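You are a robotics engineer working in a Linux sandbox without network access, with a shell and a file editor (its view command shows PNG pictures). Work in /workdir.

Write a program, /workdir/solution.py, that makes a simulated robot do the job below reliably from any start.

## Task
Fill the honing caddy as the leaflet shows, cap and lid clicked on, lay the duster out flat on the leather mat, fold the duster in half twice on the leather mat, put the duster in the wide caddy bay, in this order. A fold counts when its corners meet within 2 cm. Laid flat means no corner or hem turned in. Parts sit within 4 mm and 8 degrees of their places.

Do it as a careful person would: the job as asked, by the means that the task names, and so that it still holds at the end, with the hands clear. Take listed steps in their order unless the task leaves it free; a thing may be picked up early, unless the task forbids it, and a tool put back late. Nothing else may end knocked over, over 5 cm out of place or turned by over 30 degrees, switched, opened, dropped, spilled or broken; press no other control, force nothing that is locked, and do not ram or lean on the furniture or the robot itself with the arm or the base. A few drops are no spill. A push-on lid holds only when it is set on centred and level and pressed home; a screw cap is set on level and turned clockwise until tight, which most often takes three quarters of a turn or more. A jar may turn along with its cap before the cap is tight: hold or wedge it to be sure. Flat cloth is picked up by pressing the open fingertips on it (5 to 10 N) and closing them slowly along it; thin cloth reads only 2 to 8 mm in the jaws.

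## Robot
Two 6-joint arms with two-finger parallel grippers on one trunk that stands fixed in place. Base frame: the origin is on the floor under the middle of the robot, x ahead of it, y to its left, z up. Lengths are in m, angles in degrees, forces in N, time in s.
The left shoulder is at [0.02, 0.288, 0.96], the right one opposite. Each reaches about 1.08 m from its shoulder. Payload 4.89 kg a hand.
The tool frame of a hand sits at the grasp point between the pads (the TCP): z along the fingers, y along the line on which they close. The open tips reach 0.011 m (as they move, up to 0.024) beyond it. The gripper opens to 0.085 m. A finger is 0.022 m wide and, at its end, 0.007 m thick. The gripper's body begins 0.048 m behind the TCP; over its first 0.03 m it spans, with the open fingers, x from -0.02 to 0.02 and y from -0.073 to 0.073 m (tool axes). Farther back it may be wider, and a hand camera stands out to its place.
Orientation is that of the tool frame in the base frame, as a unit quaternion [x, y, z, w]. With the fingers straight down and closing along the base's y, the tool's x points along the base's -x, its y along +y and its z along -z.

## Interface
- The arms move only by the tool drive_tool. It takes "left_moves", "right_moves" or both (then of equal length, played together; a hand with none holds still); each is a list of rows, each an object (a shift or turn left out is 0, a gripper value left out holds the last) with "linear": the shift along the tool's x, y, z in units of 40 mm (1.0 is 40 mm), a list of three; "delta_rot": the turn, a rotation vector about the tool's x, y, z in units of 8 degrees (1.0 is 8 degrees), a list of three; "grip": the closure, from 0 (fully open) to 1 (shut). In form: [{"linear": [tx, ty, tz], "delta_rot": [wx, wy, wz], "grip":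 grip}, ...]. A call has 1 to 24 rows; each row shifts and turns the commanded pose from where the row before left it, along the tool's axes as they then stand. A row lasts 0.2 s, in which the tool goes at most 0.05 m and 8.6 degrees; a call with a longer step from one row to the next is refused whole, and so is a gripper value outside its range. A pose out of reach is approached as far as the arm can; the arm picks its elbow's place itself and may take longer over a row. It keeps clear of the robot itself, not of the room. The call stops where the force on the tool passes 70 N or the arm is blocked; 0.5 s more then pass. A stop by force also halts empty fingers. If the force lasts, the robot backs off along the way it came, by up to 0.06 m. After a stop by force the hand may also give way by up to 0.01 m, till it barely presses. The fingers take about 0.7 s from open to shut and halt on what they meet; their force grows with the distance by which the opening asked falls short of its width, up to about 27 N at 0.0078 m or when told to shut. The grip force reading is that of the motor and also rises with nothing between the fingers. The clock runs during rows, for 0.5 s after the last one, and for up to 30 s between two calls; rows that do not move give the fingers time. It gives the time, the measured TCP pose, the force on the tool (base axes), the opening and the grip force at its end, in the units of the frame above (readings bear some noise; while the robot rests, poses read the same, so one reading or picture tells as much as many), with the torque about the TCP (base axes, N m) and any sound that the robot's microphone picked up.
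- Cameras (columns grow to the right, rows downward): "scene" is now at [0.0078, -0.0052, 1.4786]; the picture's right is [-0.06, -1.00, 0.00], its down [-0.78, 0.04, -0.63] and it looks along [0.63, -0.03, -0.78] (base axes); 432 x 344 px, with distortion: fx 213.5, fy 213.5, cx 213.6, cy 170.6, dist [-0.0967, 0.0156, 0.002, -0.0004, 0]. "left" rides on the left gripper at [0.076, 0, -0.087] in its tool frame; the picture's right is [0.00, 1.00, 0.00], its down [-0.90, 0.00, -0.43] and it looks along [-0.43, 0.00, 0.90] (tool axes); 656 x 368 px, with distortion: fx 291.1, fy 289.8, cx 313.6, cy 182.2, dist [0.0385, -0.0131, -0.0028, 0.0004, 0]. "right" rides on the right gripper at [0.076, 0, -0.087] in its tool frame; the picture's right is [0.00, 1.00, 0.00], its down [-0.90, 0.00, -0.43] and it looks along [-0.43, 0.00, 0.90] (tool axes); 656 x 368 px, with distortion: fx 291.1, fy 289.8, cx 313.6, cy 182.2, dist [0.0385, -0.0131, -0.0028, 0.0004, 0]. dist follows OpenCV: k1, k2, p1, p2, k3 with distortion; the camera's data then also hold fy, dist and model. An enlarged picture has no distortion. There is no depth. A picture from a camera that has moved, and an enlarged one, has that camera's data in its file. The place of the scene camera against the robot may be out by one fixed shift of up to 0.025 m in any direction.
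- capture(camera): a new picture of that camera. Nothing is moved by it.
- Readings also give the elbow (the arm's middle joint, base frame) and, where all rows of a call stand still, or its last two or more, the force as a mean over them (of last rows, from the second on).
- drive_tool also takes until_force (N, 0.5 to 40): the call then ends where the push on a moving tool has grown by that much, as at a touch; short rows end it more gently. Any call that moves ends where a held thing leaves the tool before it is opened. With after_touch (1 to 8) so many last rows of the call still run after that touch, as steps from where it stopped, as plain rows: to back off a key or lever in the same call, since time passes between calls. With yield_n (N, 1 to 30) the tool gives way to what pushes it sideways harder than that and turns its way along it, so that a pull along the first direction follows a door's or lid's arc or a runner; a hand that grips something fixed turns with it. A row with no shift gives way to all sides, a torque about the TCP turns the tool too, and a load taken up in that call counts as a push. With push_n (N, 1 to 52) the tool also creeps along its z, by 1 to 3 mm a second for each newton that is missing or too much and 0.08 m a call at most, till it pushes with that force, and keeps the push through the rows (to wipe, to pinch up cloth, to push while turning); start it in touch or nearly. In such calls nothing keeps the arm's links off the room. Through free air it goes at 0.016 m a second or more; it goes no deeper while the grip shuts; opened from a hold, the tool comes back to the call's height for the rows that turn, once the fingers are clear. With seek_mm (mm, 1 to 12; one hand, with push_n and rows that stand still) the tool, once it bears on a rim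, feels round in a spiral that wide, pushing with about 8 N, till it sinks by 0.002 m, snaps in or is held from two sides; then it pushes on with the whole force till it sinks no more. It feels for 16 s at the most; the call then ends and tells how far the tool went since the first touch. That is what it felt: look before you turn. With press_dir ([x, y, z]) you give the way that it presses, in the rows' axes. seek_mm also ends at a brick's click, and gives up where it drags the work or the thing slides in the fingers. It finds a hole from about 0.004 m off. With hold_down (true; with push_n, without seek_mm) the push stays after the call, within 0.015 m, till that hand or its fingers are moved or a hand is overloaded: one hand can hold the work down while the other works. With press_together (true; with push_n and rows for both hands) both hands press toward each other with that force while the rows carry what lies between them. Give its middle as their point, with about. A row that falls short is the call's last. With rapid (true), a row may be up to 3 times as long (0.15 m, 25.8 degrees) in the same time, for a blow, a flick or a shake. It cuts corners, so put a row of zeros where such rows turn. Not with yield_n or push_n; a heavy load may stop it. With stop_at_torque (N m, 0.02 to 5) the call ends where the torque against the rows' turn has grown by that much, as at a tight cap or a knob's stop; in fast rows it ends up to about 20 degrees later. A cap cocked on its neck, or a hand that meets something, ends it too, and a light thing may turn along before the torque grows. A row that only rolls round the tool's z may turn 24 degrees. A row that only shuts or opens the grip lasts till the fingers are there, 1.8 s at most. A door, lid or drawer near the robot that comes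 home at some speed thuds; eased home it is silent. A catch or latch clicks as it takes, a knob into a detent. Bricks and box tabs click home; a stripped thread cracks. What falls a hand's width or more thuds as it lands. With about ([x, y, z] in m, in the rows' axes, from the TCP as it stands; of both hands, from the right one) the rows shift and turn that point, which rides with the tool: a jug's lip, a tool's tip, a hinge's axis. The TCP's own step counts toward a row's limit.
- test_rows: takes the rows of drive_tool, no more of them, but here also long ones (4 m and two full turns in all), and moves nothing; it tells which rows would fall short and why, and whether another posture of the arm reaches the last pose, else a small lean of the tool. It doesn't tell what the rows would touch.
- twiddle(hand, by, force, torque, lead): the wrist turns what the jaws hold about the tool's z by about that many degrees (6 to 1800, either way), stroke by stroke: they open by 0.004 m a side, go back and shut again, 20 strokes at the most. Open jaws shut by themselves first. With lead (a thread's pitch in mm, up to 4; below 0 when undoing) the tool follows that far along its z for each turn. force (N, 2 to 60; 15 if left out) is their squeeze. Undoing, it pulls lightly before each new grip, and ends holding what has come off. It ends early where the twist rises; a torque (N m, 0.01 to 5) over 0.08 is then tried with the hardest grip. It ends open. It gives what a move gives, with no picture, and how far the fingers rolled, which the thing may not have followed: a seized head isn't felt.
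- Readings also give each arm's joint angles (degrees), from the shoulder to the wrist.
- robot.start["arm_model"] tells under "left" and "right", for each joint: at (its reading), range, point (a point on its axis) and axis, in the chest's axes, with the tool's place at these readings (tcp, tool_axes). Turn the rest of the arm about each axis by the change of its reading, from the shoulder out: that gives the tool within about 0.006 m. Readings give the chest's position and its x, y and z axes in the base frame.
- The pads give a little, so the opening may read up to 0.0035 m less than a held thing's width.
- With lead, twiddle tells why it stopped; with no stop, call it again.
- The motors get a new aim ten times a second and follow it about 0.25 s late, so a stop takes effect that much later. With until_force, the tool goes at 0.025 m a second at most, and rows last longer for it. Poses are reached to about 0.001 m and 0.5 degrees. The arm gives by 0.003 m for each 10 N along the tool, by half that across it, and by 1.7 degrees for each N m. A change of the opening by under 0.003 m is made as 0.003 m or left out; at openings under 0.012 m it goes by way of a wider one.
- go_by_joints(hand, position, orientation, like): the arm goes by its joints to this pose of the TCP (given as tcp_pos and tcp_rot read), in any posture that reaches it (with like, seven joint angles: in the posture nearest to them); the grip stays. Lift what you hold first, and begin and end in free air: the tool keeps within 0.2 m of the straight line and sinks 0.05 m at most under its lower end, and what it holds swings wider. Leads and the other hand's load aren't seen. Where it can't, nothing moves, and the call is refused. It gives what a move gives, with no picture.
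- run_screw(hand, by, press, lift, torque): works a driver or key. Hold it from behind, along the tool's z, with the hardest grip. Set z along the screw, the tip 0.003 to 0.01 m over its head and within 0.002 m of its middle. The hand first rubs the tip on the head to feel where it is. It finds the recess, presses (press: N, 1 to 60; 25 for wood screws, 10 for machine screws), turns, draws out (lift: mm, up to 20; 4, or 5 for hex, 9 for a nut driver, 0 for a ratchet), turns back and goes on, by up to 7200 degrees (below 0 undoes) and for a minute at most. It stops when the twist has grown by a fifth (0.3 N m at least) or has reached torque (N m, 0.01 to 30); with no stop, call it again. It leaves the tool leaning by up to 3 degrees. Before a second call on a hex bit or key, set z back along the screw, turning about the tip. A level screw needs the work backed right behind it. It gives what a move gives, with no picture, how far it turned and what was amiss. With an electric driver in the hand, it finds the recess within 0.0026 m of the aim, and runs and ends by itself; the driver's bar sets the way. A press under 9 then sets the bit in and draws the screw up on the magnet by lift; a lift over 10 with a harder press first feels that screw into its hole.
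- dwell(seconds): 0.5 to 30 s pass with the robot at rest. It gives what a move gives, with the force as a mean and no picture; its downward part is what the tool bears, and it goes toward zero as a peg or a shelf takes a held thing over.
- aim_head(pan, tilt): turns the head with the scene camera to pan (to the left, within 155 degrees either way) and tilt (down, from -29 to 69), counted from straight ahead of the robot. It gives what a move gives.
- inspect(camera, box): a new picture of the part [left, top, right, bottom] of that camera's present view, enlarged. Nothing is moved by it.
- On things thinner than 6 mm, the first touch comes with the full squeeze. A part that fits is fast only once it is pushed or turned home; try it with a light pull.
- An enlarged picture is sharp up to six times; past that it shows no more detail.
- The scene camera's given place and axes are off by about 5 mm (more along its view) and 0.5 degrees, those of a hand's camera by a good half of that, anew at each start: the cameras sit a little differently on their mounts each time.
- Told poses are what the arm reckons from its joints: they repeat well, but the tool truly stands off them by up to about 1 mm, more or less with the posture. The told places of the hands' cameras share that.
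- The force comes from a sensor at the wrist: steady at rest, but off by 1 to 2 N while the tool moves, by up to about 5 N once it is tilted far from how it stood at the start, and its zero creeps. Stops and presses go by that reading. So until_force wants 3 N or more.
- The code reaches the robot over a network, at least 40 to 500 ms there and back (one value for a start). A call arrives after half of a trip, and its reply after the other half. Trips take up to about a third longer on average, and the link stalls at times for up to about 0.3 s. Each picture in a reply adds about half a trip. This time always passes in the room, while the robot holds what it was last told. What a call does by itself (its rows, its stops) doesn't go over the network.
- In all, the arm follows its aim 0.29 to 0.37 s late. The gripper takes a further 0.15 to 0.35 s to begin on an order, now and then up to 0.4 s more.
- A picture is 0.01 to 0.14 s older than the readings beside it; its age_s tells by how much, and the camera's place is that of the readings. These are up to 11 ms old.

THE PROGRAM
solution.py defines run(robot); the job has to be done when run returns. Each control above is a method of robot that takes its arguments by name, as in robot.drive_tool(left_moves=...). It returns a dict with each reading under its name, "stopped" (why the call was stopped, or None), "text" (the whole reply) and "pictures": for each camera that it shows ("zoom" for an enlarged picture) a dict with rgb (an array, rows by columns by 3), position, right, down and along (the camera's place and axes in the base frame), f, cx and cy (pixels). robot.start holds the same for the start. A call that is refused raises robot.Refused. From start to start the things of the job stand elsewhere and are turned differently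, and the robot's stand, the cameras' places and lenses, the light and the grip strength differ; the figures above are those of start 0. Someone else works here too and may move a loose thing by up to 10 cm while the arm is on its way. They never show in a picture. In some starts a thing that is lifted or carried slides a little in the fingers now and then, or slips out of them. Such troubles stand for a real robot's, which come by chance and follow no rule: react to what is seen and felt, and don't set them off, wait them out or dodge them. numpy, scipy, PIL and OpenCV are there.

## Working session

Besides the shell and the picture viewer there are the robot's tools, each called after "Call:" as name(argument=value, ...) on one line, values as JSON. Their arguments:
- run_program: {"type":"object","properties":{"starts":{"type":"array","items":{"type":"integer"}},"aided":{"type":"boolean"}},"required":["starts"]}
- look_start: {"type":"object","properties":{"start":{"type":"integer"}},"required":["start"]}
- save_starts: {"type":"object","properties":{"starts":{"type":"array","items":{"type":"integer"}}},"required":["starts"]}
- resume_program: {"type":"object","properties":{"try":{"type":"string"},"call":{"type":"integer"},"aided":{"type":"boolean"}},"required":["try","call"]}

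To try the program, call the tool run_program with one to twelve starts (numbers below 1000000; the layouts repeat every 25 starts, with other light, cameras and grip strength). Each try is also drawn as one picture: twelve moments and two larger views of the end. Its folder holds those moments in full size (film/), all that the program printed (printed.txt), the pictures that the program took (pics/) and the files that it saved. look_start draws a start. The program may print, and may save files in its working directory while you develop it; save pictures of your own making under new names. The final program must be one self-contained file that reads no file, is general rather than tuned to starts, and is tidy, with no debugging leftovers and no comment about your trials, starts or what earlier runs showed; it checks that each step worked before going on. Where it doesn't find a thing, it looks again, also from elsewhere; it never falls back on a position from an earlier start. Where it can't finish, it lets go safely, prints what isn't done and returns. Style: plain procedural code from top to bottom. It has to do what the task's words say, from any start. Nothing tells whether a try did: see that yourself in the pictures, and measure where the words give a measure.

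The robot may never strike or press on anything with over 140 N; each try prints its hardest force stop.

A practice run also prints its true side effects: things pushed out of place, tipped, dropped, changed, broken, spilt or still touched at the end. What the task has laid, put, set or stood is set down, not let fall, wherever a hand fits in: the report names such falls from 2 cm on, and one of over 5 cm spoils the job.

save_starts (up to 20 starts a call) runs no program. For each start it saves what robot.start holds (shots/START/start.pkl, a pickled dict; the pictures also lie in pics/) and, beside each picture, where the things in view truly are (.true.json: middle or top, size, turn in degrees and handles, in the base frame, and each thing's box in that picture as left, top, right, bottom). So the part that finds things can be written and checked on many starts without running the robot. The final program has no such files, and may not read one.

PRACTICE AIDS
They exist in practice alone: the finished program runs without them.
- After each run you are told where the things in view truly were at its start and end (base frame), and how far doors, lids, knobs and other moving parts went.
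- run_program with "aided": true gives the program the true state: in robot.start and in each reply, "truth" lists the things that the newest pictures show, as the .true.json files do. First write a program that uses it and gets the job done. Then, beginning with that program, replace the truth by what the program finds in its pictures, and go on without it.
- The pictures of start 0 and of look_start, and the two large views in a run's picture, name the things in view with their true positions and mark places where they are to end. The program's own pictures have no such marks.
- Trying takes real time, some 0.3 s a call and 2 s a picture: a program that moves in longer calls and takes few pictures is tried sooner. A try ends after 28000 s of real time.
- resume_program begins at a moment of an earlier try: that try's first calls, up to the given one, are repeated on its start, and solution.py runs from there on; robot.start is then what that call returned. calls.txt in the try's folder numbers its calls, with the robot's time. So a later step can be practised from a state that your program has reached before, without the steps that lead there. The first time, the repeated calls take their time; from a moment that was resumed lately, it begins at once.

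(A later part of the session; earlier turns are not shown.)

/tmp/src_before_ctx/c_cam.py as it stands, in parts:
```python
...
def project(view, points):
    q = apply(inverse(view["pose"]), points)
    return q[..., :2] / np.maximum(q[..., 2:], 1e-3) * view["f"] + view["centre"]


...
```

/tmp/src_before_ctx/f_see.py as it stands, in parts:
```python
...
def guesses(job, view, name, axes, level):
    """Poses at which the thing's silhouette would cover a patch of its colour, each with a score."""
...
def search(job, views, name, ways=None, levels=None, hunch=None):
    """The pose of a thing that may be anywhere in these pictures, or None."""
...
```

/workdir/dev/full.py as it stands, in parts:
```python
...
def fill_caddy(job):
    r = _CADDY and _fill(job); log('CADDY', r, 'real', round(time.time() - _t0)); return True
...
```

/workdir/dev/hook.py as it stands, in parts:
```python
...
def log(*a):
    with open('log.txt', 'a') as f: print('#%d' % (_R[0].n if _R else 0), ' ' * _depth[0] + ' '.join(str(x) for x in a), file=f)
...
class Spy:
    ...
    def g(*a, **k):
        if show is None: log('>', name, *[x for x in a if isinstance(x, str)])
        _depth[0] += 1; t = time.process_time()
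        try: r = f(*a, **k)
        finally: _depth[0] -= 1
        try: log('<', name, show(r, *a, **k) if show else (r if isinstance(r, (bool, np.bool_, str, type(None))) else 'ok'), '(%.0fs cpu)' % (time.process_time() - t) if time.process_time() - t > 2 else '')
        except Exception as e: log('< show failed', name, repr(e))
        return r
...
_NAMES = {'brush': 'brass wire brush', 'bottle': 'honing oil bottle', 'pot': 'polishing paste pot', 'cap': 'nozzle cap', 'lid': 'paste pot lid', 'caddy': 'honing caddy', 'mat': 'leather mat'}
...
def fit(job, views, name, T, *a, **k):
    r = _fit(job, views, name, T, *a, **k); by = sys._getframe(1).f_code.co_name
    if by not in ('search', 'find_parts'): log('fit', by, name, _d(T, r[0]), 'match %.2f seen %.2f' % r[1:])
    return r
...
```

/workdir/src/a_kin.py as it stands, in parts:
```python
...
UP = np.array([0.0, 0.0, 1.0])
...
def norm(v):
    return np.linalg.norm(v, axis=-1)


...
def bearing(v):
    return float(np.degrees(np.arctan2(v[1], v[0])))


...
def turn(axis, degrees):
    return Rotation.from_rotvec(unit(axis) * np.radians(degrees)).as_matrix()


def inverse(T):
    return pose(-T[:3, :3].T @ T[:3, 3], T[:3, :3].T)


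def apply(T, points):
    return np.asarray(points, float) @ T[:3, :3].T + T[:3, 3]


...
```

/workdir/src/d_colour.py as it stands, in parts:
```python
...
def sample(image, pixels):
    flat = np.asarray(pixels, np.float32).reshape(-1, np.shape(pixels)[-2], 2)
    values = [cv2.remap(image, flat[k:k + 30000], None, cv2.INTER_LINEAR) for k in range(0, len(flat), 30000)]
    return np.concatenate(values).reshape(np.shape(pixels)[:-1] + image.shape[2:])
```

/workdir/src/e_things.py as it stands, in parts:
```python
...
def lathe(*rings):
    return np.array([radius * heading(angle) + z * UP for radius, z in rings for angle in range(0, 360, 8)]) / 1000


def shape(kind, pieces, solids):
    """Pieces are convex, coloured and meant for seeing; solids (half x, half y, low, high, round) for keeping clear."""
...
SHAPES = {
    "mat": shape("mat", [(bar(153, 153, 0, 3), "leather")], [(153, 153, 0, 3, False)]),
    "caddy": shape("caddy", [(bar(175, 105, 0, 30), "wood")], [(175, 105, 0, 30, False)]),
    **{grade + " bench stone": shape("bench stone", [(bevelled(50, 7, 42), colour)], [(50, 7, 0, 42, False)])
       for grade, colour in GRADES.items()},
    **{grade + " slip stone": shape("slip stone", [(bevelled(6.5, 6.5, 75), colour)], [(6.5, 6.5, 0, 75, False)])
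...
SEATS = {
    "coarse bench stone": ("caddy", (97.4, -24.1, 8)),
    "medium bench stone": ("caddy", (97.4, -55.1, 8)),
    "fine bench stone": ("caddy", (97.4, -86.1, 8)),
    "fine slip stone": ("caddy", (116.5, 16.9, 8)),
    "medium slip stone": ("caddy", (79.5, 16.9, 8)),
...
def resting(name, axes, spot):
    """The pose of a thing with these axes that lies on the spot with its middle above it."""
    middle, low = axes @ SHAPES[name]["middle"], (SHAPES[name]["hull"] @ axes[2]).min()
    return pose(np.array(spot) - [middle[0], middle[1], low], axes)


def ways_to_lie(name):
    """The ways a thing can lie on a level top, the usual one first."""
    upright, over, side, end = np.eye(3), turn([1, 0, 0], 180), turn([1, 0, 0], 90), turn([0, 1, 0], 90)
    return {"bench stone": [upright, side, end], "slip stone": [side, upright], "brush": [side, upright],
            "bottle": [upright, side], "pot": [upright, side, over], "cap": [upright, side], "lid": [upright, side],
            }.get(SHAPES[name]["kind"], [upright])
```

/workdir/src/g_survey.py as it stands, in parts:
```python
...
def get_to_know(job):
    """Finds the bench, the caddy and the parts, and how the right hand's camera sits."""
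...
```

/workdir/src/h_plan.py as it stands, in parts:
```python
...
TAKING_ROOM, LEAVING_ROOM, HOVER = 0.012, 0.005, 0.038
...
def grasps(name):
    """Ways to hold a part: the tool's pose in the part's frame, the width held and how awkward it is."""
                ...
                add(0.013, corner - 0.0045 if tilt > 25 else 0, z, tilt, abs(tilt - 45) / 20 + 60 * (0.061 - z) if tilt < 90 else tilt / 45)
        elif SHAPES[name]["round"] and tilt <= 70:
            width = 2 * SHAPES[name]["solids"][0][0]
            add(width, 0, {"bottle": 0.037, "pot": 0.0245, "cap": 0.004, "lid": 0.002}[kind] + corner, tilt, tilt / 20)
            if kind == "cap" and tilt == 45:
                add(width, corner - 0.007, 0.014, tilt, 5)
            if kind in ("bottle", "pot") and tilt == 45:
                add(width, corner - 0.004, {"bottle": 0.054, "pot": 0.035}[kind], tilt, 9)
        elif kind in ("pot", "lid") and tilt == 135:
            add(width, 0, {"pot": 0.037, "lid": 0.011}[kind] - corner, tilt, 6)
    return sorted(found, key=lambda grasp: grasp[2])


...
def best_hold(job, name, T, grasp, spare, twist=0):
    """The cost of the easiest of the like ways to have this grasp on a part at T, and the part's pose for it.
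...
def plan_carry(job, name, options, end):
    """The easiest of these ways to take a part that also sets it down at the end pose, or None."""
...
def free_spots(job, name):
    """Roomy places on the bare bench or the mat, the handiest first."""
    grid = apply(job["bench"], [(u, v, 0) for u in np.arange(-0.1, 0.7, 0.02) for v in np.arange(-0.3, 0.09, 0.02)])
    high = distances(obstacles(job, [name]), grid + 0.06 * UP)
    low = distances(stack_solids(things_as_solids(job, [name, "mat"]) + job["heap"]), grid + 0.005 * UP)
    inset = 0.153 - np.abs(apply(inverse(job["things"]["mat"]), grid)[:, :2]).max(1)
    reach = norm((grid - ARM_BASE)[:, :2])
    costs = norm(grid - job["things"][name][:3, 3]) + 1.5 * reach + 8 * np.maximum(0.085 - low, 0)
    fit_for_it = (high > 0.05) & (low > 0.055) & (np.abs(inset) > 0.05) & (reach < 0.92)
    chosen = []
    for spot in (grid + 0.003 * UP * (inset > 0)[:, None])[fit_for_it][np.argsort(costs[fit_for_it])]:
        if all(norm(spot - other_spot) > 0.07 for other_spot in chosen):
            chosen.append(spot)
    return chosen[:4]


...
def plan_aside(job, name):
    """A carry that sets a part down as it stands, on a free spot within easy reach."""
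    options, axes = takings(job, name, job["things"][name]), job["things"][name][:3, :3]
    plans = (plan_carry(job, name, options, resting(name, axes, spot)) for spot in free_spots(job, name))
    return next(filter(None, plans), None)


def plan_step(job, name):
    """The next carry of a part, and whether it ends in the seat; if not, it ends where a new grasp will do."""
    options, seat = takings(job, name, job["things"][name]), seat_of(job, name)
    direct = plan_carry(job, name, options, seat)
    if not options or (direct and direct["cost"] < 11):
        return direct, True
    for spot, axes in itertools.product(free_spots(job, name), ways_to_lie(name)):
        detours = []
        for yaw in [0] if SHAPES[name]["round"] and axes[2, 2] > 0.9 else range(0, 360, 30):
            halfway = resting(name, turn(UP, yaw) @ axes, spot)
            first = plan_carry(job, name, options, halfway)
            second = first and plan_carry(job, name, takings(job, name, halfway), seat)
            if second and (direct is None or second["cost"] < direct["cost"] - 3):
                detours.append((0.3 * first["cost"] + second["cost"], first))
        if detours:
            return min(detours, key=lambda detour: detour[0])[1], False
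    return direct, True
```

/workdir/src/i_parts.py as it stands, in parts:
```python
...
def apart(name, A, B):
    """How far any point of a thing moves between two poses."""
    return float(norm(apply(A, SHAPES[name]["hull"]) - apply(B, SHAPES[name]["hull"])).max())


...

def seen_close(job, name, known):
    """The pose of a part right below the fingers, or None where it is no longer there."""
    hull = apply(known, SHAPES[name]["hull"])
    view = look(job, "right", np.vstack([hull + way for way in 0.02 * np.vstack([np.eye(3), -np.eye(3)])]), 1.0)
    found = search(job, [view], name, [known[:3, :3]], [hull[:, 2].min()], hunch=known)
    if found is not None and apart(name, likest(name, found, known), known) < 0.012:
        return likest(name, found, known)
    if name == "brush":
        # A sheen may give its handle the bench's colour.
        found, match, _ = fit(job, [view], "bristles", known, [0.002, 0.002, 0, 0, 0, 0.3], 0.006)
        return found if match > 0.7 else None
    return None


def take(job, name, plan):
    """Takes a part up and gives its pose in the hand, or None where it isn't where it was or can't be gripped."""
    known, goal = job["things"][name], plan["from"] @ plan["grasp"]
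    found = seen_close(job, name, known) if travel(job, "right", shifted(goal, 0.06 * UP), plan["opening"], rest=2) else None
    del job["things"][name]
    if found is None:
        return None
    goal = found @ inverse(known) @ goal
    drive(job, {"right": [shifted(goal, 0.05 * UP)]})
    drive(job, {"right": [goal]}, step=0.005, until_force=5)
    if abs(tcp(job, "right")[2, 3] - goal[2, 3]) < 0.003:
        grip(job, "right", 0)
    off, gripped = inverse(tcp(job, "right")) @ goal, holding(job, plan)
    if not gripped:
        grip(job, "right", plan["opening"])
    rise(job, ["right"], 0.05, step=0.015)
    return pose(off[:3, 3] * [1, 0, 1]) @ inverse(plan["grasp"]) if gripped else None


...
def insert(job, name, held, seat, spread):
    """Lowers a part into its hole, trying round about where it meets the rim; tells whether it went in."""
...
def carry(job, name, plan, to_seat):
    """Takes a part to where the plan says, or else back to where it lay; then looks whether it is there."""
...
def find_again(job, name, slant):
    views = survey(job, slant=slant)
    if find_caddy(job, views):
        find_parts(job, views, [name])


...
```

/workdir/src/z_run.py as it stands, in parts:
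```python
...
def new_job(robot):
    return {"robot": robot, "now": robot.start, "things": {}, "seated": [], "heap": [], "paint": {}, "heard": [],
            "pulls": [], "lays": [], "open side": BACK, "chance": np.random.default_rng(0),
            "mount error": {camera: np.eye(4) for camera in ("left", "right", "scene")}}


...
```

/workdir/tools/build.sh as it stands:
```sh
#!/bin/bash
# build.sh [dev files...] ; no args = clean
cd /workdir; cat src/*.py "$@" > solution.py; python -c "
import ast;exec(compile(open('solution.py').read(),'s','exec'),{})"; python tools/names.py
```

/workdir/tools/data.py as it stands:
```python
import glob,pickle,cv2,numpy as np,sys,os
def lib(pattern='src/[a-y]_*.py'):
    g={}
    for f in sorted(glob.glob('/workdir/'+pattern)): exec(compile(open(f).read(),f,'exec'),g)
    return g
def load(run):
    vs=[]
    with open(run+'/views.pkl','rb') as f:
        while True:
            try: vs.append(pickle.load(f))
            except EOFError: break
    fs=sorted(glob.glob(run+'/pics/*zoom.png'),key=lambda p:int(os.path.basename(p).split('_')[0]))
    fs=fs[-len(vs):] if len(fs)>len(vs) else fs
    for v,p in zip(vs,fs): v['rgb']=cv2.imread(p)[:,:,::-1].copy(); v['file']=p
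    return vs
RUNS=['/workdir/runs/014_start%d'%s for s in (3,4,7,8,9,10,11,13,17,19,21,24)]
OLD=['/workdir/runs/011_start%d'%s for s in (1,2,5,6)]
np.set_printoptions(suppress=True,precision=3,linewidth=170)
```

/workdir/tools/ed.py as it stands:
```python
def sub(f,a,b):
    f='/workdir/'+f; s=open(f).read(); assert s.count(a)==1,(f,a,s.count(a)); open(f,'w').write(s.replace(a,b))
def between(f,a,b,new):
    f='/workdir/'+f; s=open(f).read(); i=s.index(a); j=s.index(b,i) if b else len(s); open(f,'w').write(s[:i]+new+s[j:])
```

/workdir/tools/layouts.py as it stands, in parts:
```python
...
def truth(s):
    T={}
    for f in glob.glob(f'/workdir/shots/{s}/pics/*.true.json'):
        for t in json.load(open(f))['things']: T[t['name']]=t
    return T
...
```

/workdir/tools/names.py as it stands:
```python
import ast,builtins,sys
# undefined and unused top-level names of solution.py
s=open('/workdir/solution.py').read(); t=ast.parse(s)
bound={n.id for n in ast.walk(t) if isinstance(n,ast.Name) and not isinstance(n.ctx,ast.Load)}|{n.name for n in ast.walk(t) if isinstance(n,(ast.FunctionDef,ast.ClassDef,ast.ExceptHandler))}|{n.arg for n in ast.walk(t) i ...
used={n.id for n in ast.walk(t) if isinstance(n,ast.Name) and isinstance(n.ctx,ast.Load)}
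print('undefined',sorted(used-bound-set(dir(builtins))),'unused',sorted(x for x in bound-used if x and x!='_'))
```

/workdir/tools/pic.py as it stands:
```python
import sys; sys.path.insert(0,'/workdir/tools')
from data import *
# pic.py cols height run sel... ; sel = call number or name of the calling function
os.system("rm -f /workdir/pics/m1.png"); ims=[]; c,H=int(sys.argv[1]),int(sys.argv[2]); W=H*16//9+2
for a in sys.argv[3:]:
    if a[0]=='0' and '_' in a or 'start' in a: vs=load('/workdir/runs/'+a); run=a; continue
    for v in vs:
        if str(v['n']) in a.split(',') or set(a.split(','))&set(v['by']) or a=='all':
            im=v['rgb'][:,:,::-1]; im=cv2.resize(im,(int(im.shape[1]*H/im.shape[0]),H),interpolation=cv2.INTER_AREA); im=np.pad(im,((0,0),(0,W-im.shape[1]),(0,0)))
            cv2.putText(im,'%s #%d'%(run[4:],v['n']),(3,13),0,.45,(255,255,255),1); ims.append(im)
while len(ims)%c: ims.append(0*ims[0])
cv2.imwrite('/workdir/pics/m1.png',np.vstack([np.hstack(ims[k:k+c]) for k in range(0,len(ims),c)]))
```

View /workdir/pics/m1.png

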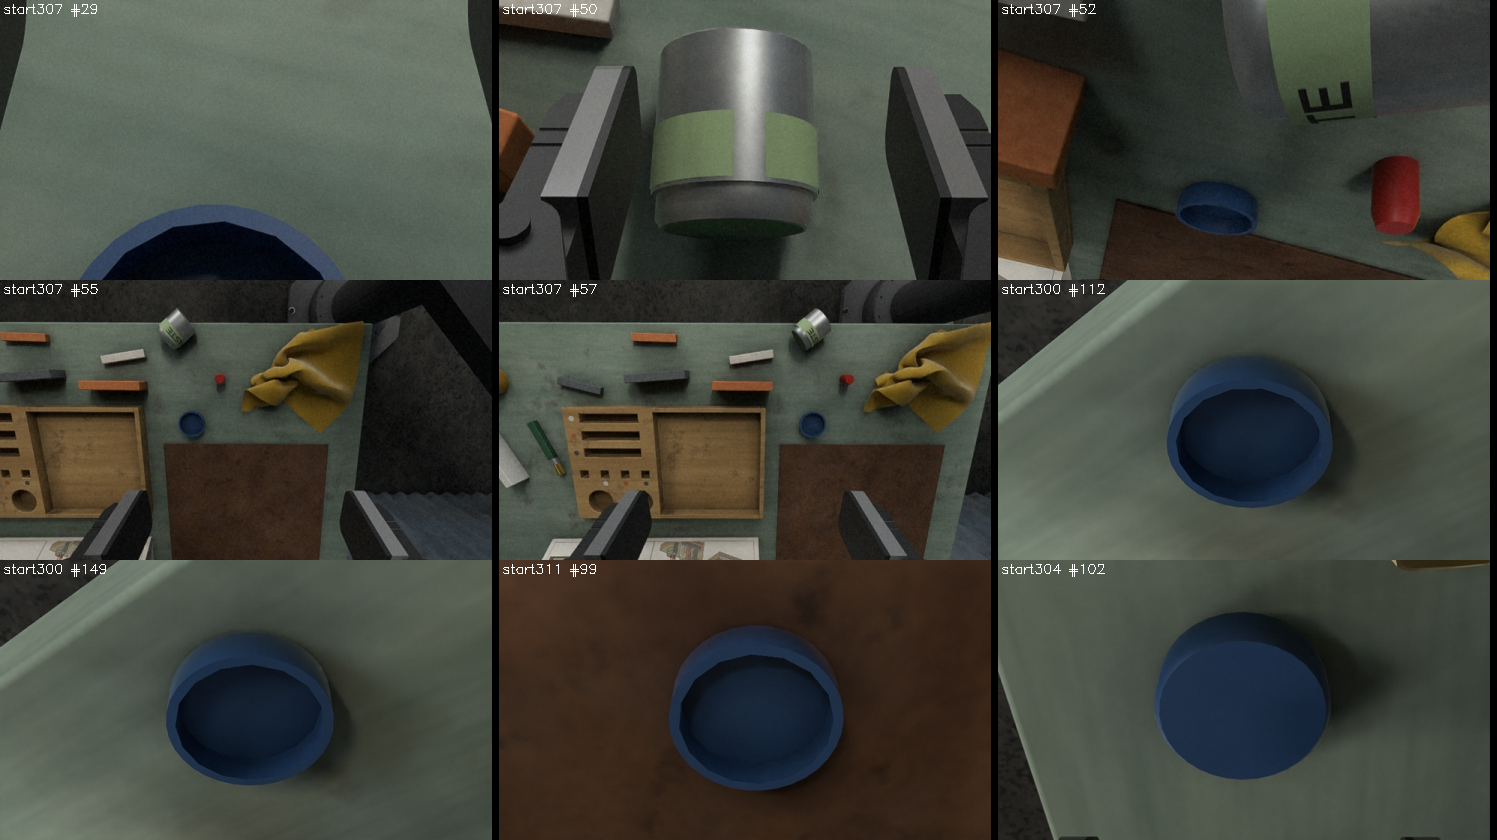

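```bash
cd /workdir; cat > dev/t_lid.py <<'E'
import sys; sys.path.insert(0,'/workdir/tools')
from data import *
globals().update(lib())
out=[]
for r in sorted(glob.glob('/workdir/runs/06[346]_*')+glob.glob('/workdir/runs/05[19]_*')):
    for v in load(r):
        if v['by'][0]!='seen_close' or 'lid' not in v['job']['things']: continue
        T=v['job']['things']['lid']
        if norm(project(v,T[:3,3])-np.array(v['rgb'].shape[1::-1])/2)>70: continue
        v['rgb']=v['rgb'].astype(np.float32)
        T=search(v['job'],[v],'lid',[T[:3,:3]],[T[2,3]],hunch=T)
        if T is None: continue
        rim,inner=(np.log(sample(v['rgb'],project(v,apply(T,lathe((r_,13)))))[:,2]+4) for r_ in (22,17))
        rings=np.log(sample(v['rgb'],project(v,apply(T,lathe(*[(r_,13) for r_ in (16,17,18,20.5,21.5,22.5)]))))[:,2]+4).reshape(2,3,-1)
        out.append((v['truth']['paste pot lid'].get('tilt'),round(float(np.median(rings[1].max(0)-rings[0].max(0))),2),r[-3:]))
print(sorted(out))
vs=load('/workdir/runs/066_start307'); V=[dict(v,rgb=v['rgb'].astype(np.float32)) for v in vs if 54<v['n']<62]; job=V[-1]['job']
print(V[0]['truth']['polishing paste pot'])
G=sorted([g for v in V for g in guesses(job,v,'pot',turn([1,0,0],90),job['bench'][2,3])],key=lambda g:-g[0])
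for k,(s,T) in enumerate(G):
    if norm(apply(T,SHAPES['pot']['middle'])-[.484,-.237,.762])<.02 and s>.2 and k<400: print(k,round(s,2),apply(T,SHAPES['pot']['middle']),round(bearing(T[:3,2])),np.round(fit(job,V,'pot',T,[.02,.02,0,0,0,15],.01)[1:],2))
E
OMP_NUM_THREADS=1 python dev/t_lid.py | head -40
```

```text
[(0, -0.02, '311'), (0, -0.02, '311'), (0, -0.02, '311'), (0, -0.01, '227'), (0, -0.01, '311'), (0, -0.01, 't76'), (0, 0.0, '151'), (0, 0.0, '152'), (0, -0.0, '177'), (0, 0.0, '182'), (0, -0.0, '202'), (0, 0.0, '218'), (0, 0.0, '311'), (0, -0.0, 't75'), (0, -0.0, 't85'), (0, 0.01, '163'), (0, 0.01, '165'), (0, 0.01, '168'), (0, 0.01, '172'), (0, 0.01, '174'), (0, 0.01, '181'), (0, 0.01, '210'), (0, 0.01, '212'), (0, 0.01, '213'), (0, 0.01, '215'), (0, 0.01, '222'), (0, 0.01, '304'), (0, 0.01, '307'), (0, 0.01, '311'), (0, 0.01, 't78'), (0, 0.02, '151'), (0, 0.02, '164'), (0, 0.02, '166'), (0, 0.02, '167'), (0, 0.02, '169'), (0, 0.02, '173'), (0, 0.02, '175'), (0, 0.02, '178'), (0, 0.02, '209'), (0, 0.02, '300'), (0, 0.02, 't82'), (0, 0.02, 't83'), (0, 0.02, 't84'), (0, 0.03, '171'), (0, 0.03, '184'), (0, 0.03, '185'), (0, 0.03, '187'), (0, 0.03, '221'), (0, 0.03, '223'), (0, 0.03, 't80'), (0, 0.06, 't79'), (0, 0.07, '170'), (0, 0.08, '181'), (0, 0.08, '304'), (0, 0.08, 't73'), (0, 0.09, '205'), (0, 0.11, '179'), (0, 0.11, '180'), (0, 0.13, 't81'), (180, 0.19, '311'), (180, 0.21, '311'), (180, 0.36, '300'), (180, 0.39, '300'), (180, 0.41, '300'), (180, 0.42, '300'), (180, 0.42, '300'), (180, 0.44, '300'), (180, 0.45, '300')]
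{'name': 'polishing paste pot', 'centre': [0.484, -0.237, 0.762], 'size': [0.044, 0.044, 0.048], 'yaw': -96.0, 'tilt': 90, 'foot_top_z': [0.731, 0.793]}
44 0.45 [ 0.48  -0.244  0.762] 160 [0.28 4.77]
51 0.44 [ 0.492 -0.245  0.762] 70 [0.15 5.5 ]
53 0.44 [ 0.492 -0.245  0.762] 60 [0.15 5.42]
66 0.43 [ 0.483 -0.243  0.762] 60 [0.15 5.28]
71 0.42 [ 0.483 -0.244  0.762] 50 [0.5  5.28]
72 0.42 [ 0.465 -0.24   0.762] -90 [0.18 5.44]
87 0.42 [ 0.48  -0.244  0.762] 150 [0.28 4.77]
88 0.41 [ 0.492 -0.245  0.762] 50 [0.52 5.28]
92 0.41 [ 0.465 -0.24   0.762] -100 [0.17 5.44]
94 0.41 [ 0.49  -0.248  0.762] -120 [0.16 4.72]
97 0.41 [ 0.491 -0.245  0.762] 80 [0.15 5.27]
99 0.41 [ 0.467 -0.238  0.762] 0 [0.5  5.28]
100 0.41 [ 0.481 -0.247  0.762] -120 [0.13 5.08]
104 0.4 [ 0.489 -0.246  0.762] 150 [0.27 4.77]
105 0.4 [ 0.474 -0.251  0.762] 80 [0.15 4.98]
112 0.4 [ 0.483 -0.243  0.762] 70 [0.15 5.33]
114 0.4 [ 0.467 -0.238  0.762] -10 [0.5  5.28]
115 0.4 [ 0.482 -0.243  0.762] 100 [0.15 5.  ]
121 0.4 [ 0.49  -0.248  0.762] -130 [0.18 4.73]
130 0.4 [ 0.467 -0.239  0.762] -20 [0.5  5.28]
134 0.39 [ 0.483 -0.244  0.762] 40 [0.5  5.28]
135 0.39 [ 0.473 -0.242  0.762] 80 [0.17 4.98]
137 0.39 [ 0.481 -0.247  0.762] -110 [0.13 5.17]
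140 0.39 [ 0.482 -0.234  0.762] 10 [0.5  5.28]
141 0.39 [ 0.471 -0.236  0.762] 180 [0.26 4.8 ]
143 0.39 [ 0.49  -0.245  0.762] 140 [0.21 4.73]
144 0.39 [ 0.49  -0.248  0.762] -110 [0.15 4.75]
146 0.39 [ 0.472 -0.242  0.762] 90 [0.18 4.98]
152 0.39 [ 0.467 -0.238  0.762] 10 [0.5  5.28]
158 0.39 [ 0.471 -0.243  0.762] 140 [0.28 4.77]
161 0.39 [ 0.471 -0.243  0.762] 150 [0.29 4.77]
167 0.39 [ 0.48  -0.245  0.762] 170 [0.27 4.77]
168 0.39 [ 0.492 -0.245  0.762] 40 [0.51 5.28]
174 0.38 [ 0.481 -0.243  0.762] 110 [0.16 4.81]
180 0.38 [ 0.474 -0.245  0.762] -30 [0.5  5.28]
182 0.38 [ 0.472 -0.242  0.762] 110 [0.14 4.81]
184 0.38 [ 0.482 -0.234  0.762] 20 [0.5  5.28]
187 0.38 [ 0.49  -0.246  0.762] -100 [0.13 5.02]
```

```bash
cd /workdir; python - <<'E'
s=open('dev/t_lid.py').read()
s=s[:s.index("vs=load")].replace("(16,17,18,20.5,21.5,22.5)","(18.5,18.5,18.5,21.3,21.3,21.3)").replace("print(sorted(out))","print([o[1] for o in sorted(out) if o[0]==0],[o for o in sorted(out) if o[0]])")
open('dev/t_lid2.py','w').write(s)
E
OMP_NUM_THREADS=1 python dev/t_lid2.py; grep 'TRUE\|left the\|heard\|sound\|thud\|click\|fit lie' runs/066_start311/log.txt | cut -c1-170 | sed -n 4,30p; sed -n '/^#142 .*press_on/,/^#160/p' runs/066_start311/log.txt | cut -c1-170 | head -30; python tools/pic.py 5 170 066_start311 deliver
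```

```text
[-0.03, -0.02, -0.02, -0.02, -0.01, -0.01, -0.01, -0.01, -0.01, -0.01, -0.01, -0.01, -0.01, -0.01, -0.01, -0.01, -0.01, -0.01, -0.01, -0.01, -0.01, -0.01, -0.01, -0.01, -0.01, -0.01, -0.01, -0.01, -0.01, -0.01, 0.0, -0.0, -0.0, -0.0, -0.0, 0.0, 0.0, -0.0, -0.0, 0.0, -0.0, 0.0, -0.0, -0.0, -0.0, 0.0, -0.0, 0.0, -0.0, -0.0, -0.0, -0.0, 0.0, 0.0, 0.0, 0.01, 0.01, 0.01, 0.01] [(180, -0.0, '300'), (180, 0.02, '300'), (180, 0.03, '300'), (180, 0.03, '300'), (180, 0.04, '300'), (180, 0.05, '311'), (180, 0.06, '300'), (180, 0.06, '300'), (180, 0.08, '311')]
#83  fit lie_there pot [-0.2  0.3  0.2] [ 0.2 -0.5 -0.5] match 0.75 seen 1.28
#91  < held_as_seen [0. 0. 0.] [0. 0. 0.]TRUE off [ 0.5  0.2 -1.3] tilt 0 
#97  fit lie_there pot [0.4 0.7 1.1] [ 0.2 -0.6  0. ] match 0.76 seen 1.39
#97  fit lie_there caddy [0. 0. 0.] [0. 0. 0.] match 0.00 seen 0.00
#97  fit lie_there pot [0.4 0.7 1.1] [ 0.2 -0.6  0. ] match 0.76 seen 1.39
#105  < held_as_seen [0. 0. 0.] [0. 0. 0.]TRUE off [-3.8  0.3  2.6] tilt 177 
#112  < held_as_seen [-0.9 -0.1 -6.8] [ 0.  -0.3 -0. ]TRUE off [-3.8 -0.1  7.5] tilt 179 
#142  < held_as_seen [0. 0. 0.] [0. 0. 0.]TRUE off [-4.5 -0.6  2.1] tilt 180 
#150  < held_as_seen [ -1.9  -0.1 -11.9] [ 0. -1. -0.]TRUE off [-4.7 -0.6 13.2] tilt 179 
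#181  < held_as_seen [0. 0. 0.] [0. 0. 0.]TRUE off [-6.9  0.3  1.9] tilt 2 
#188  < held_as_seen [0. 0. 0.] [0. 0. 0.]TRUE off [-6.2 -0.2  1.3] tilt 2 
#218  < held_as_seen [0. 0. 0.] [0. 0. 0.]TRUE off [-3.3 -0.2  2.2] tilt 0 
#226  < held_as_seen [0. 0. 0.] [0. 0. 0.]TRUE off [-3.3  0.4  2.7] tilt 1 
#255  < held_as_seen [0. 0. 0.] [0. 0. 0.]TRUE off [-3.3  0.2  2.7] tilt 0 
#264  < held_as_seen [0. 0. 0.] [0. 0. 0.]TRUE off [-3.6 -0.4  3. ] tilt 0 
#294  < held_as_seen [0. 0. 0.] [0. 0. 0.]TRUE off [-3.7 -0.3  2.9] tilt 0 
#303  < held_as_seen [0. 0. 0.] [0. 0. 0.]TRUE off [-3.8  0.3  2.6] tilt 0 
#142  > press_on lid
#143   . 264.2 {} r3 [ 958.  -281.1  829.6] F[-0.2  0.3  0.9] g43.6/24.5 
#144   . 265.1 {} r1 [ 958.9 -281.5  829.4] F[-0.8  0.9  0.7] g43.6/24.6 
#145   . 267.3 {'until_force': 4} r9 [ 959.  -281.8  819.8] F[-0.7  0.6  1.7] g43.6/25.4 !! stopped in row 8 (right hand): touch
#146   . 270.0 {'until_force': 24} r10 [ 959.4 -281.4  819.3] F[-1.6  0.  22.3] g43.6/24.3 
#147   . 272.7 {'until_force': 10} r10 [ 960.  -281.4  809.5] F[0.  1.1 3.4] g43.2/23.9 !! stopped in row 10 (right hand): touch
#147  < press_on False 
#148  . 274.6 {} r6 [ 959.2 -282.1  851.7] F[-0.7  1.   0. ] g43.2/24.3 
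#149  . 275.9 {} r3 [ 958.3 -281.4  853.9] F[-0.5  0.8  0.2] g43.2/24.0 
#150   fit held_as_seen lid [0.  0.1 0. ] [ 0. -0. -0.] match 0.00 seen 0.67
#150   fit held_as_seen lid [-0.6 -0.1 12.1] [ 0. -1.  0.] match 0.92 seen 0.56
#150  < held_as_seen [ -1.9  -0.1 -11.9] [ 0. -1. -0.]TRUE off [-4.7 -0.6 13.2] tilt 179 
#150  < caddy_by_dots 3 dots [0.4 0.3 0.1] [ 0.  0. -0.] 
#150  > press_on lid
#151   . 277.9 {} r4 [ 960.  -281.6  818.7] F[-0.6  0.4  0.8] g43.2/23.9 
#152   . 278.9 {} r1 [ 959.8 -281.6  816.7] F[-0.5  1.1  0.7] g43.2/23.7 
#153   . 279.8 {} r1 [ 958.9 -280.4  817.7] F[-0.4  1.3 -0.2] g43.2/24.0 
#154   . 281.8 {'until_force': 4} r10 [ 958.8 -280.6  810.1] F[-0.7  1.   1.7] g43.2/24.1 !! stopped in row 7 (right hand): touch
#155   . 284.5 {'until_force': 24} r10 [ 959.4 -281.2  808.9] F[-3.4 -0.1 22.6] g43.2/24.6 
#156   . 286.6 {'until_force': 10} r10 [ 959.8 -281.2  805.5] F[-1.1  0.7 -0.8] g43.9/24.5 !! stopped in row 7 (right hand): touch
#156  < press_on False 
#157  . 288.7 {} r7 [ 958.9 -280.8  855.5] F[ 0.3  0.9 -0.9] g43.9/25.1 
#158  . 289.8 {} r2 [ 958.9 -280.8  855.4] F[ 0.   0.9 -0.7] g43.9/25.1 
#159  . 293.1 {} r13 [609.2  -3.6 805. ] F[ 0.   1.4 -0.4] g43.6/24.5 
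#159  > set_down
#160   . 294.9 {'until_force': 3} r24 [609.1  -3.5 790.1] F[-0.4  1.  -0.5] g43.6/24.3 !! stopped in row 6 (right hand): touch
```

View /workdir/pics/m1.png

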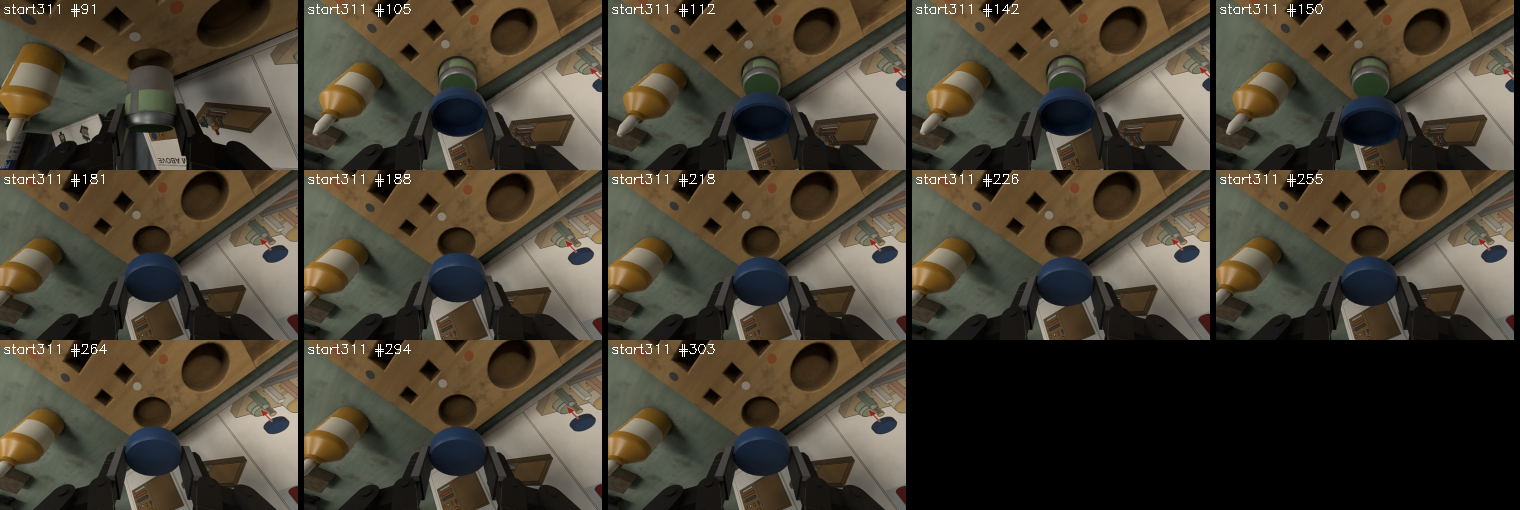

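```bash
cd /workdir; python - <<'E'
s=open('dev/t_lid.py').read()
s=s[:s.index("        rim,inner")]+'''        L=np.array([np.log(sample(cv2.GaussianBlur(v['rgb'],(0,0),1),project(v,apply(T,lathe((r_,13)))))[:,2]+4) for r_ in np.arange(0,24,.5)])
        out.append((v['truth']['paste pot lid'].get('tilt'),L,r[-3:]))
pickle.dump(out,open('/tmp/lids.pkl','wb'))
'''
open('dev/t_lid2.py','w').write(s)
E
OMP_NUM_THREADS=1 python dev/t_lid2.py; python - <<'E'
import pickle,numpy as np
out=pickle.load(open('/tmp/lids.pkl','rb'))
for tag,f in dict(a=lambda L:np.abs(L[43]-L[36]).mean(),b=lambda L:(L[44]-L[36]).mean(),c=lambda L:np.percentile(L[43]-L[37],80),d=lambda L:np.percentile(L[44]-L[37],75),e=lambda L:np.abs(L[42]-L[34]).mean()).items():
    print(tag,np.round(sorted(f(L) for t,L,r in out if t==0)[-5:],2),np.round(sorted(f(L) for t,L,r in out if t),2))
E
```

```text
a [0.06 0.06 0.06 0.06 0.07] [0.35 0.35 0.35 0.36 0.37 0.37 0.38 0.38 0.38]
b [0.04 0.04 0.04 0.04 0.04] [-0.1  -0.09  0.36  0.37  0.38  0.4   0.4   0.43  0.44]
c [0.05 0.05 0.06 0.06 0.12] [0.36 0.4  0.66 0.7  0.7  0.72 0.73 0.74 0.8 ]
d [0.21 0.22 0.24 0.24 0.25] [0.35 0.38 0.67 0.67 0.67 0.68 0.7  0.72 0.74]
e [0.03 0.03 0.04 0.04 0.04] [0.35 0.35 0.36 0.36 0.36 0.37 0.37 0.37 0.37]
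```

```bash
cd /workdir; python - <<'E'
exec(open('tools/ed.py').read())
sub('src/e_things.py',''', "cap": [upright, side], "lid": [upright, side],
''',''', "cap": [upright, side],
''')
sub('src/h_plan.py','''        elif kind in ("pot", "lid") and tilt == 135:
''','''        elif kind in ("pot", "lid") and tilt > 90:
''')
sub('src/h_plan.py','''    """Roomy places on the bare bench or the mat, the handiest first."""
    grid = apply(job["bench"], [(u, v, 0) for u in np.arange(-0.1, 0.7, 0.02) for v in np.arange(-0.3, 0.09, 0.02)])
''','''    """Roomy places on the bare bench or the mat, the handiest first; a pot that is to lie on its side keeps off the edge."""
    front = -0.2 if name == "pot" and job["things"][name][2, 2] < -0.9 else -0.3
    grid = apply(job["bench"], [(u, v, 0) for u in np.arange(-0.1, 0.7, 0.02) for v in np.arange(front, 0.09, 0.02)])
''')
sub('src/h_plan.py','''    return chosen[:4]
''','''    return chosen
''')
sub('src/h_plan.py','''for spot in free_spots(job, name))
''','''for spot in free_spots(job, name)[:4])
''')
sub('src/h_plan.py','''def plan_step(job, name):
    """The next carry of a part, and whether it ends in the seat; if not, it ends where a new grasp will do."""
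''','''def plan_turn_over(job, name):
    """A carry that leans a flat part which lies upside down so far over that it tips the right way up."""
    options = [(cost, grasp, held, grasp[1] + TAKING_ROOM) for grasp in grasps(name)
               for cost, held in [best_hold(job, name, job["things"][name], grasp, TAKING_ROOM)] if cost < np.inf]
    plans = (plan_carry(job, name, options, resting(name, turn(UP, yaw) @ turn([1, 0, 0], 50), spot))
             for spot in free_spots(job, name) for yaw in range(0, 360, 30))
    return next(filter(None, plans), None) or plan_aside(job, name)


def plan_step(job, name):
    """The next carry of a part, and whether it ends in the seat; if not, it ends where a new grasp will do."""
    if name == "lid" and job["things"][name][2, 2] < 0:
        return plan_turn_over(job, name), False
''')
sub('src/h_plan.py','''itertools.product(free_spots(job, name), ways''','''itertools.product(free_spots(job, name)[:4], ways''')
sub('src/i_parts.py','''def seen_close(job, name, known):''','''def shows_hollow(view, lid):
    """Whether the lid's upper face is shaded like a hollow, not evenly like its top."""
    outer, inner = (np.log(sample(view["rgb"], project(view, apply(lid, lathe((radius, 13)))))[:, 2] + 4) for radius in (21, 17))
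    return np.abs(outer - inner).mean() > 0.2


def seen_close(job, name, known):''')
sub('src/i_parts.py','''hunch=known)
    if found is not None and apart(''','''hunch=known)
    if found is not None and name == "lid" and found[2, 2] > 0 and shows_hollow(view, found):
        return resting(name, turn([1, 0, 0], 180), found[:3, 3])
    if found is not None and apart(''')
sub('src/i_parts.py','''    if found is None:
        return None
    goal = found @''','''    if found is None:
        return None
    if found[:3, 2] @ known[:3, 2] < 0:
        job["things"][name] = found
        return None
    goal = found @''')
sub('src/i_parts.py','''or None where it isn't where it was or can't be gripped''','''or None where it doesn't lie as it seemed or can't be gripped''')
E
cat > dev/t_flip.py <<'E'
import sys,time; sys.path.insert(0,'/workdir/tools')
from data import *
globals().update(lib())
def tl(T): return '%d%s'%(np.degrees(np.arccos(-T[2,2]))+.5,'^' if T[2,0]>0 else 'v')
for r in sorted(glob.glob('/workdir/runs/064_*'))[:8]:
    vs=[]
    with open(r+'/views.pkl','rb') as f:
        while True:
            v=pickle.load(f)
            if 'bottle' in v['job']['seated']: break
    job=v['job']; job['seated']=list(SEATS)[:9]; job['things']['lid']=resting('lid',turn([1,0,0],180),job['things']['lid'][:3,3])
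    t=time.time(); p,_=plan_step(job,'lid')
    print(r[-3:],p and (tl(p['from']@p['grasp']),tl(p['to']@p['grasp']),(p['to']@p['grasp'])[2,1].round(2),apply(inverse(job['bench']),p['to'][:3,3]),p['to'][2,2].round(2),round(p['cost'],1)),'%.1fs'%(time.time()-t))
E
OMP_NUM_THREADS=1 python dev/t_flip.py
```

```text
202 ('60v', '70^', np.float64(0.0), array([ 0.216, -0.296,  0.018]), np.float64(0.64), np.float64(4.9)) 0.3s
205 ('75v', '55^', np.float64(0.0), array([ 0.096, -0.296,  0.018]), np.float64(0.64), np.float64(6.9)) 0.3s
209 ('75v', '55^', np.float64(0.0), array([ 0.096, -0.296,  0.018]), np.float64(0.64), np.float64(5.9)) 0.3s
210 ('60v', '70^', np.float64(0.0), array([ 0.096, -0.296,  0.018]), np.float64(0.64), np.float64(11.7)) 0.3s
212 ('75v', '55^', np.float64(0.0), array([ 0.116, -0.296,  0.018]), np.float64(0.64), np.float64(5.3)) 0.3s
213 ('75v', '55^', np.float64(0.0), array([ 0.116, -0.296,  0.018]), np.float64(0.64), np.float64(6.5)) 0.3s
215 ('75^', '55v', np.float64(-0.0), array([ 0.196, -0.304,  0.018]), np.float64(0.64), np.float64(4.4)) 0.4s
218 ('60^', '70v', np.float64(-0.0), array([ 0.136, -0.304,  0.018]), np.float64(0.64), np.float64(2.1)) 0.5s
```

```bash
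cd /workdir; python - <<'E'
exec(open('tools/ed.py').read())
sub('src/h_plan.py','''    options = [(cost, grasp, held, grasp[1] + TAKING_ROOM) for grasp in grasps(name)
               for cost, held in [best_hold(job, name, job["things"][name], grasp, TAKING_ROOM)] if cost < np.inf]
''','''    holds = [(grasp, *best_hold(job, name, job["things"][name], grasp, TAKING_ROOM)) for grasp in grasps(name)]
    options = [(cost, grasp, held, grasp[1] + TAKING_ROOM) for grasp, cost, held in holds if cost < np.inf and (held @ grasp[0])[2, 0] > 0]
''')
E
OMP_NUM_THREADS=1 python dev/t_flip.py
cat > dev/x1.py <<'E'

_n = [0]; _pl = plan_step
def plan_step(job, name):
    _n[0] += name == 'lid'
    if _n[0] > 6: raise RuntimeError('enough')
    return _pl(job, name)
def experiment(robot):
    job = new_job(robot); get_to_know(job)
    name, axes = 'lid', turn([1, 0, 0], 100)
    T = job['things'][name]
    options = [(c + g[2], g, h, g[1] + TAKING_ROOM) for g in grasps(name) for c, h in [best_hold(job, name, T, g, TAKING_ROOM)] if c < np.inf]
    plans = [p for spot in free_spots(job, name)[:2] for yaw in range(0, 360, 30) for p in [plan_carry(job, name, options, resting(name, turn(UP, yaw) @ axes, spot))] if p]
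    carry(job, name, min(plans, key=lambda p: p['cost']), False)
    find_again(job, name, .2)
    log('FLIP', name, name in job['things'], robot.truth[_NAMES[name]].get('tilt'))
    print(fill_caddy(job))
E
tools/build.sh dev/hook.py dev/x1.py
```

```text
202 ('60^', '70v', np.float64(-0.0), array([ 0.216, -0.304,  0.018]), np.float64(0.64), np.float64(2.2)) 0.6s
205 ('60^', '70v', np.float64(-0.0), array([ 0.096, -0.304,  0.018]), np.float64(0.64), np.float64(4.8)) 0.6s
209 ('60^', '70v', np.float64(-0.0), array([ 0.096, -0.304,  0.018]), np.float64(0.64), np.float64(3.7)) 0.7s
210 ('60^', '70v', np.float64(-0.0), array([ 0.096, -0.304,  0.018]), np.float64(0.64), np.float64(3.2)) 0.4s
212 ('75^', '55v', np.float64(-0.0), array([ 0.116, -0.304,  0.018]), np.float64(0.64), np.float64(3.3)) 0.4s
213 ('75^', '55v', np.float64(-0.0), array([ 0.116, -0.304,  0.018]), np.float64(0.64), np.float64(3.7)) 0.4s
215 ('75^', '55v', np.float64(-0.0), array([ 0.196, -0.304,  0.018]), np.float64(0.64), np.float64(4.4)) 0.4s
218 ('60^', '70v', np.float64(-0.0), array([ 0.136, -0.304,  0.018]), np.float64(0.64), np.float64(2.1)) 0.4s
undefined [] unused ['__getattr__', '__init__', 'experiment', 'see']
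```

```bash
cd /workdir; cat tools/maps.py; cat tools/corner.py | head -30
```

```text
import sys; sys.path.insert(0,'/workdir/tools')
from data import *
import re,glob
globals().update(lib())
# maps.py RUN : caches the cloth maps of a run in /tmp/maps_RUN.pkl ; import for show()
def build(run):
    out=[]
    for d in sorted(glob.glob('/workdir/runs/%s_*'%run)):
        vs=[v for v in load(d) if 'see_cloth' in v['by']]; L=[l for l in open(d+'/log.txt') if l[0]=='#']; act=''
        for l in L:
            n=int(l.split()[0][1:])
            if 'PLAN' in l: act='L'+(l.split("'")[1] if "'" in l else 'N')
            elif 'DRAW' in l and 'None' not in l: act='D'+l.split()[-1]
            elif re.search('> (fold|stow|shake_out)',l): act=l.split()[-1]
            elif 'left the tool' in l: act+='!'
            elif 'STAGE' in l: out[-1]['ok']=True
            elif 'SEEN area' in l:
                pair=[v for v in vs if v['n']<=n][-2:]; v=pair[-1]; job=v['job']; t=v['truth'].get('duster'); own=apply(inverse(job['bench']),t['own_corners']) if t else np.zeros((4,3))
                mid=(job['cloth near'].min(0)+job['cloth near'].max(0))/2
                c=cloth_map(job,pair,mid,{'fold_o':.005,'fold_a':.008}.get(act[:6],.013 if act[:4]=='stow' else .003))
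                if c: c['shade']=c['shade'].astype(np.float32)
                out.append(dict(start=int(d.split('start')[1]),n=n,act=act,own=own,t=t,c=c,ok=False,job=job))
    pickle.dump(out,open('/tmp/maps_%s.pkl'%run,'wb'))
def creases(c): return np.mean([ndimage.gaussian_gradient_magnitude(s,1.3) for s in c['shade']],0)*ndimage.binary_erosion(c['area'],iterations=5)
class C(dict):
    def __missing__(s,k): s[k]=creases(s); return s[k]
def maps(run): return [dict(m,c=C(m['c'])) for m in pickle.load(open('/tmp/maps_%s.pkl'%run,'rb')) if m['c']]
def tile(m,k=.62,R=150,hems=True):
    c=m['c']; mid=(c['rim'].min(0)+c['rim'].max(0))/2; x,y=((mid-c['origin'])[:2]*1000).astype(int)+200
    sh=c['shade'].mean(0); sh=sh-np.median(sh[c['area']]); im=np.pad(np.clip(140+250*sh,20,255)*c['area'],200)[y-R:y+R,x-R:x+R][::-1]
    im=cv2.cvtColor(cv2.resize(im.astype(np.uint8),None,fx=k,fy=k,interpolation=cv2.INTER_AREA),cv2.COLOR_GRAY2BGR)
    P=lambda p:(int(((p[0]-mid[0])*1000+R)*k),int((R-(p[1]-mid[1])*1000)*k))
    cv2.rectangle(im,P((-.153,-.153)),P((.153,.153)),(0,90,160),1)
    for h in hems_of(c) if hems else ():
        x,y=P(h['ends'].mean(0)-h['outward']*.03); cv2.putText(im,'%d/%d'%(1000*h['length'],1000*h['fault']),(x-20,y+4),0,.34,(0,255,255),1)
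    for j,p in enumerate(m['own']): cv2.circle(im,P(p),3,[(0,0,255),(255,0,0),(0,255,0),(255,255,255)][j],1)
    cv2.putText(im,'%d #%d %s %.2f%s'%(m['start'],m['n'],m['act'],share_shown(c),' OK'*m['ok']),(2,9),0,.34,(255,255,255),1); m['P']=P
    return im
def sheet(ims,cols):
    ims=list(ims)
    while len(ims)%cols: ims.append(0*ims[0])
    cv2.imwrite('/workdir/pics/m1.png',np.vstack([np.hstack(ims[k:k+cols]) for k in range(0,len(ims),cols)]))
if __name__=='__main__': build(sys.argv[1])
import sys,re; sys.path.insert(0,'/workdir/tools')
from data import *
globals().update(lib())
# corner.py RUN after(fold_again|stow) R px cols [starts]: top views round the packet with true corners
run,act,R,px,cols=sys.argv[1],sys.argv[2],float(sys.argv[3]),int(sys.argv[4]),int(sys.argv[5]); ims=[]
for d in sorted(glob.glob('/workdir/runs/%s_start*'%run)):
    if sys.argv[6:] and d.split('start')[1] not in sys.argv[6:]: continue
    L=open(d+'/log.txt').read().split('\n'); V=None
    for i,l in enumerate(L):
        if '< '+act in l:
            n=next((int(x.split()[0][1:]) for x in L[i:] if 'CLOTH seen' in x),None)
            if n is None: continue
            V=V or load(d); v=[v for v in V if v['n']<=n][-2]; B=v['job']['bench']
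            c=apply(inverse(B),v['truth']['duster']['own_corners']); m=apply(inverse(B),v['truth']['duster']['centre']); mid=flat(m+(c.mean(0)-m)*np.clip((.085-R)/.06,0,1),c[:,2].mean())
            g=np.linspace(-R,R,px); grid=mid+flat(np.dstack(np.meshgrid(g,-g)))
            im=sample(v['rgb'].astype(np.float32),project(v,apply(B,grid))); im=np.ascontiguousarray(np.clip((im/np.percentile(im[...,0],92))**1.6*225,0,255).astype(np.uint8)[:,:,::-1])
            P=lambda p:tuple((((p-mid)[:2]*[1,-1]/R/2+.5)*px).astype(int))
            for j,p in enumerate(c): cv2.circle(im,P(p),2,[(0,0,255),(255,0,0),(0,160,0),(0,0,0)][j],-1)
            cv2.putText(im,'%s #%d %d'%(d.split('start')[1],n,1000*spatial.distance.pdist(c).max()),(2,12),0,.45,(255,255,255),1); ims.append(im)
while len(ims)%cols: ims.append(0*ims[0])
cv2.imwrite('/workdir/pics/m1.png',np.vstack([np.hstack(ims[k:k+cols]) for k in range(0,len(ims),cols)]))
```

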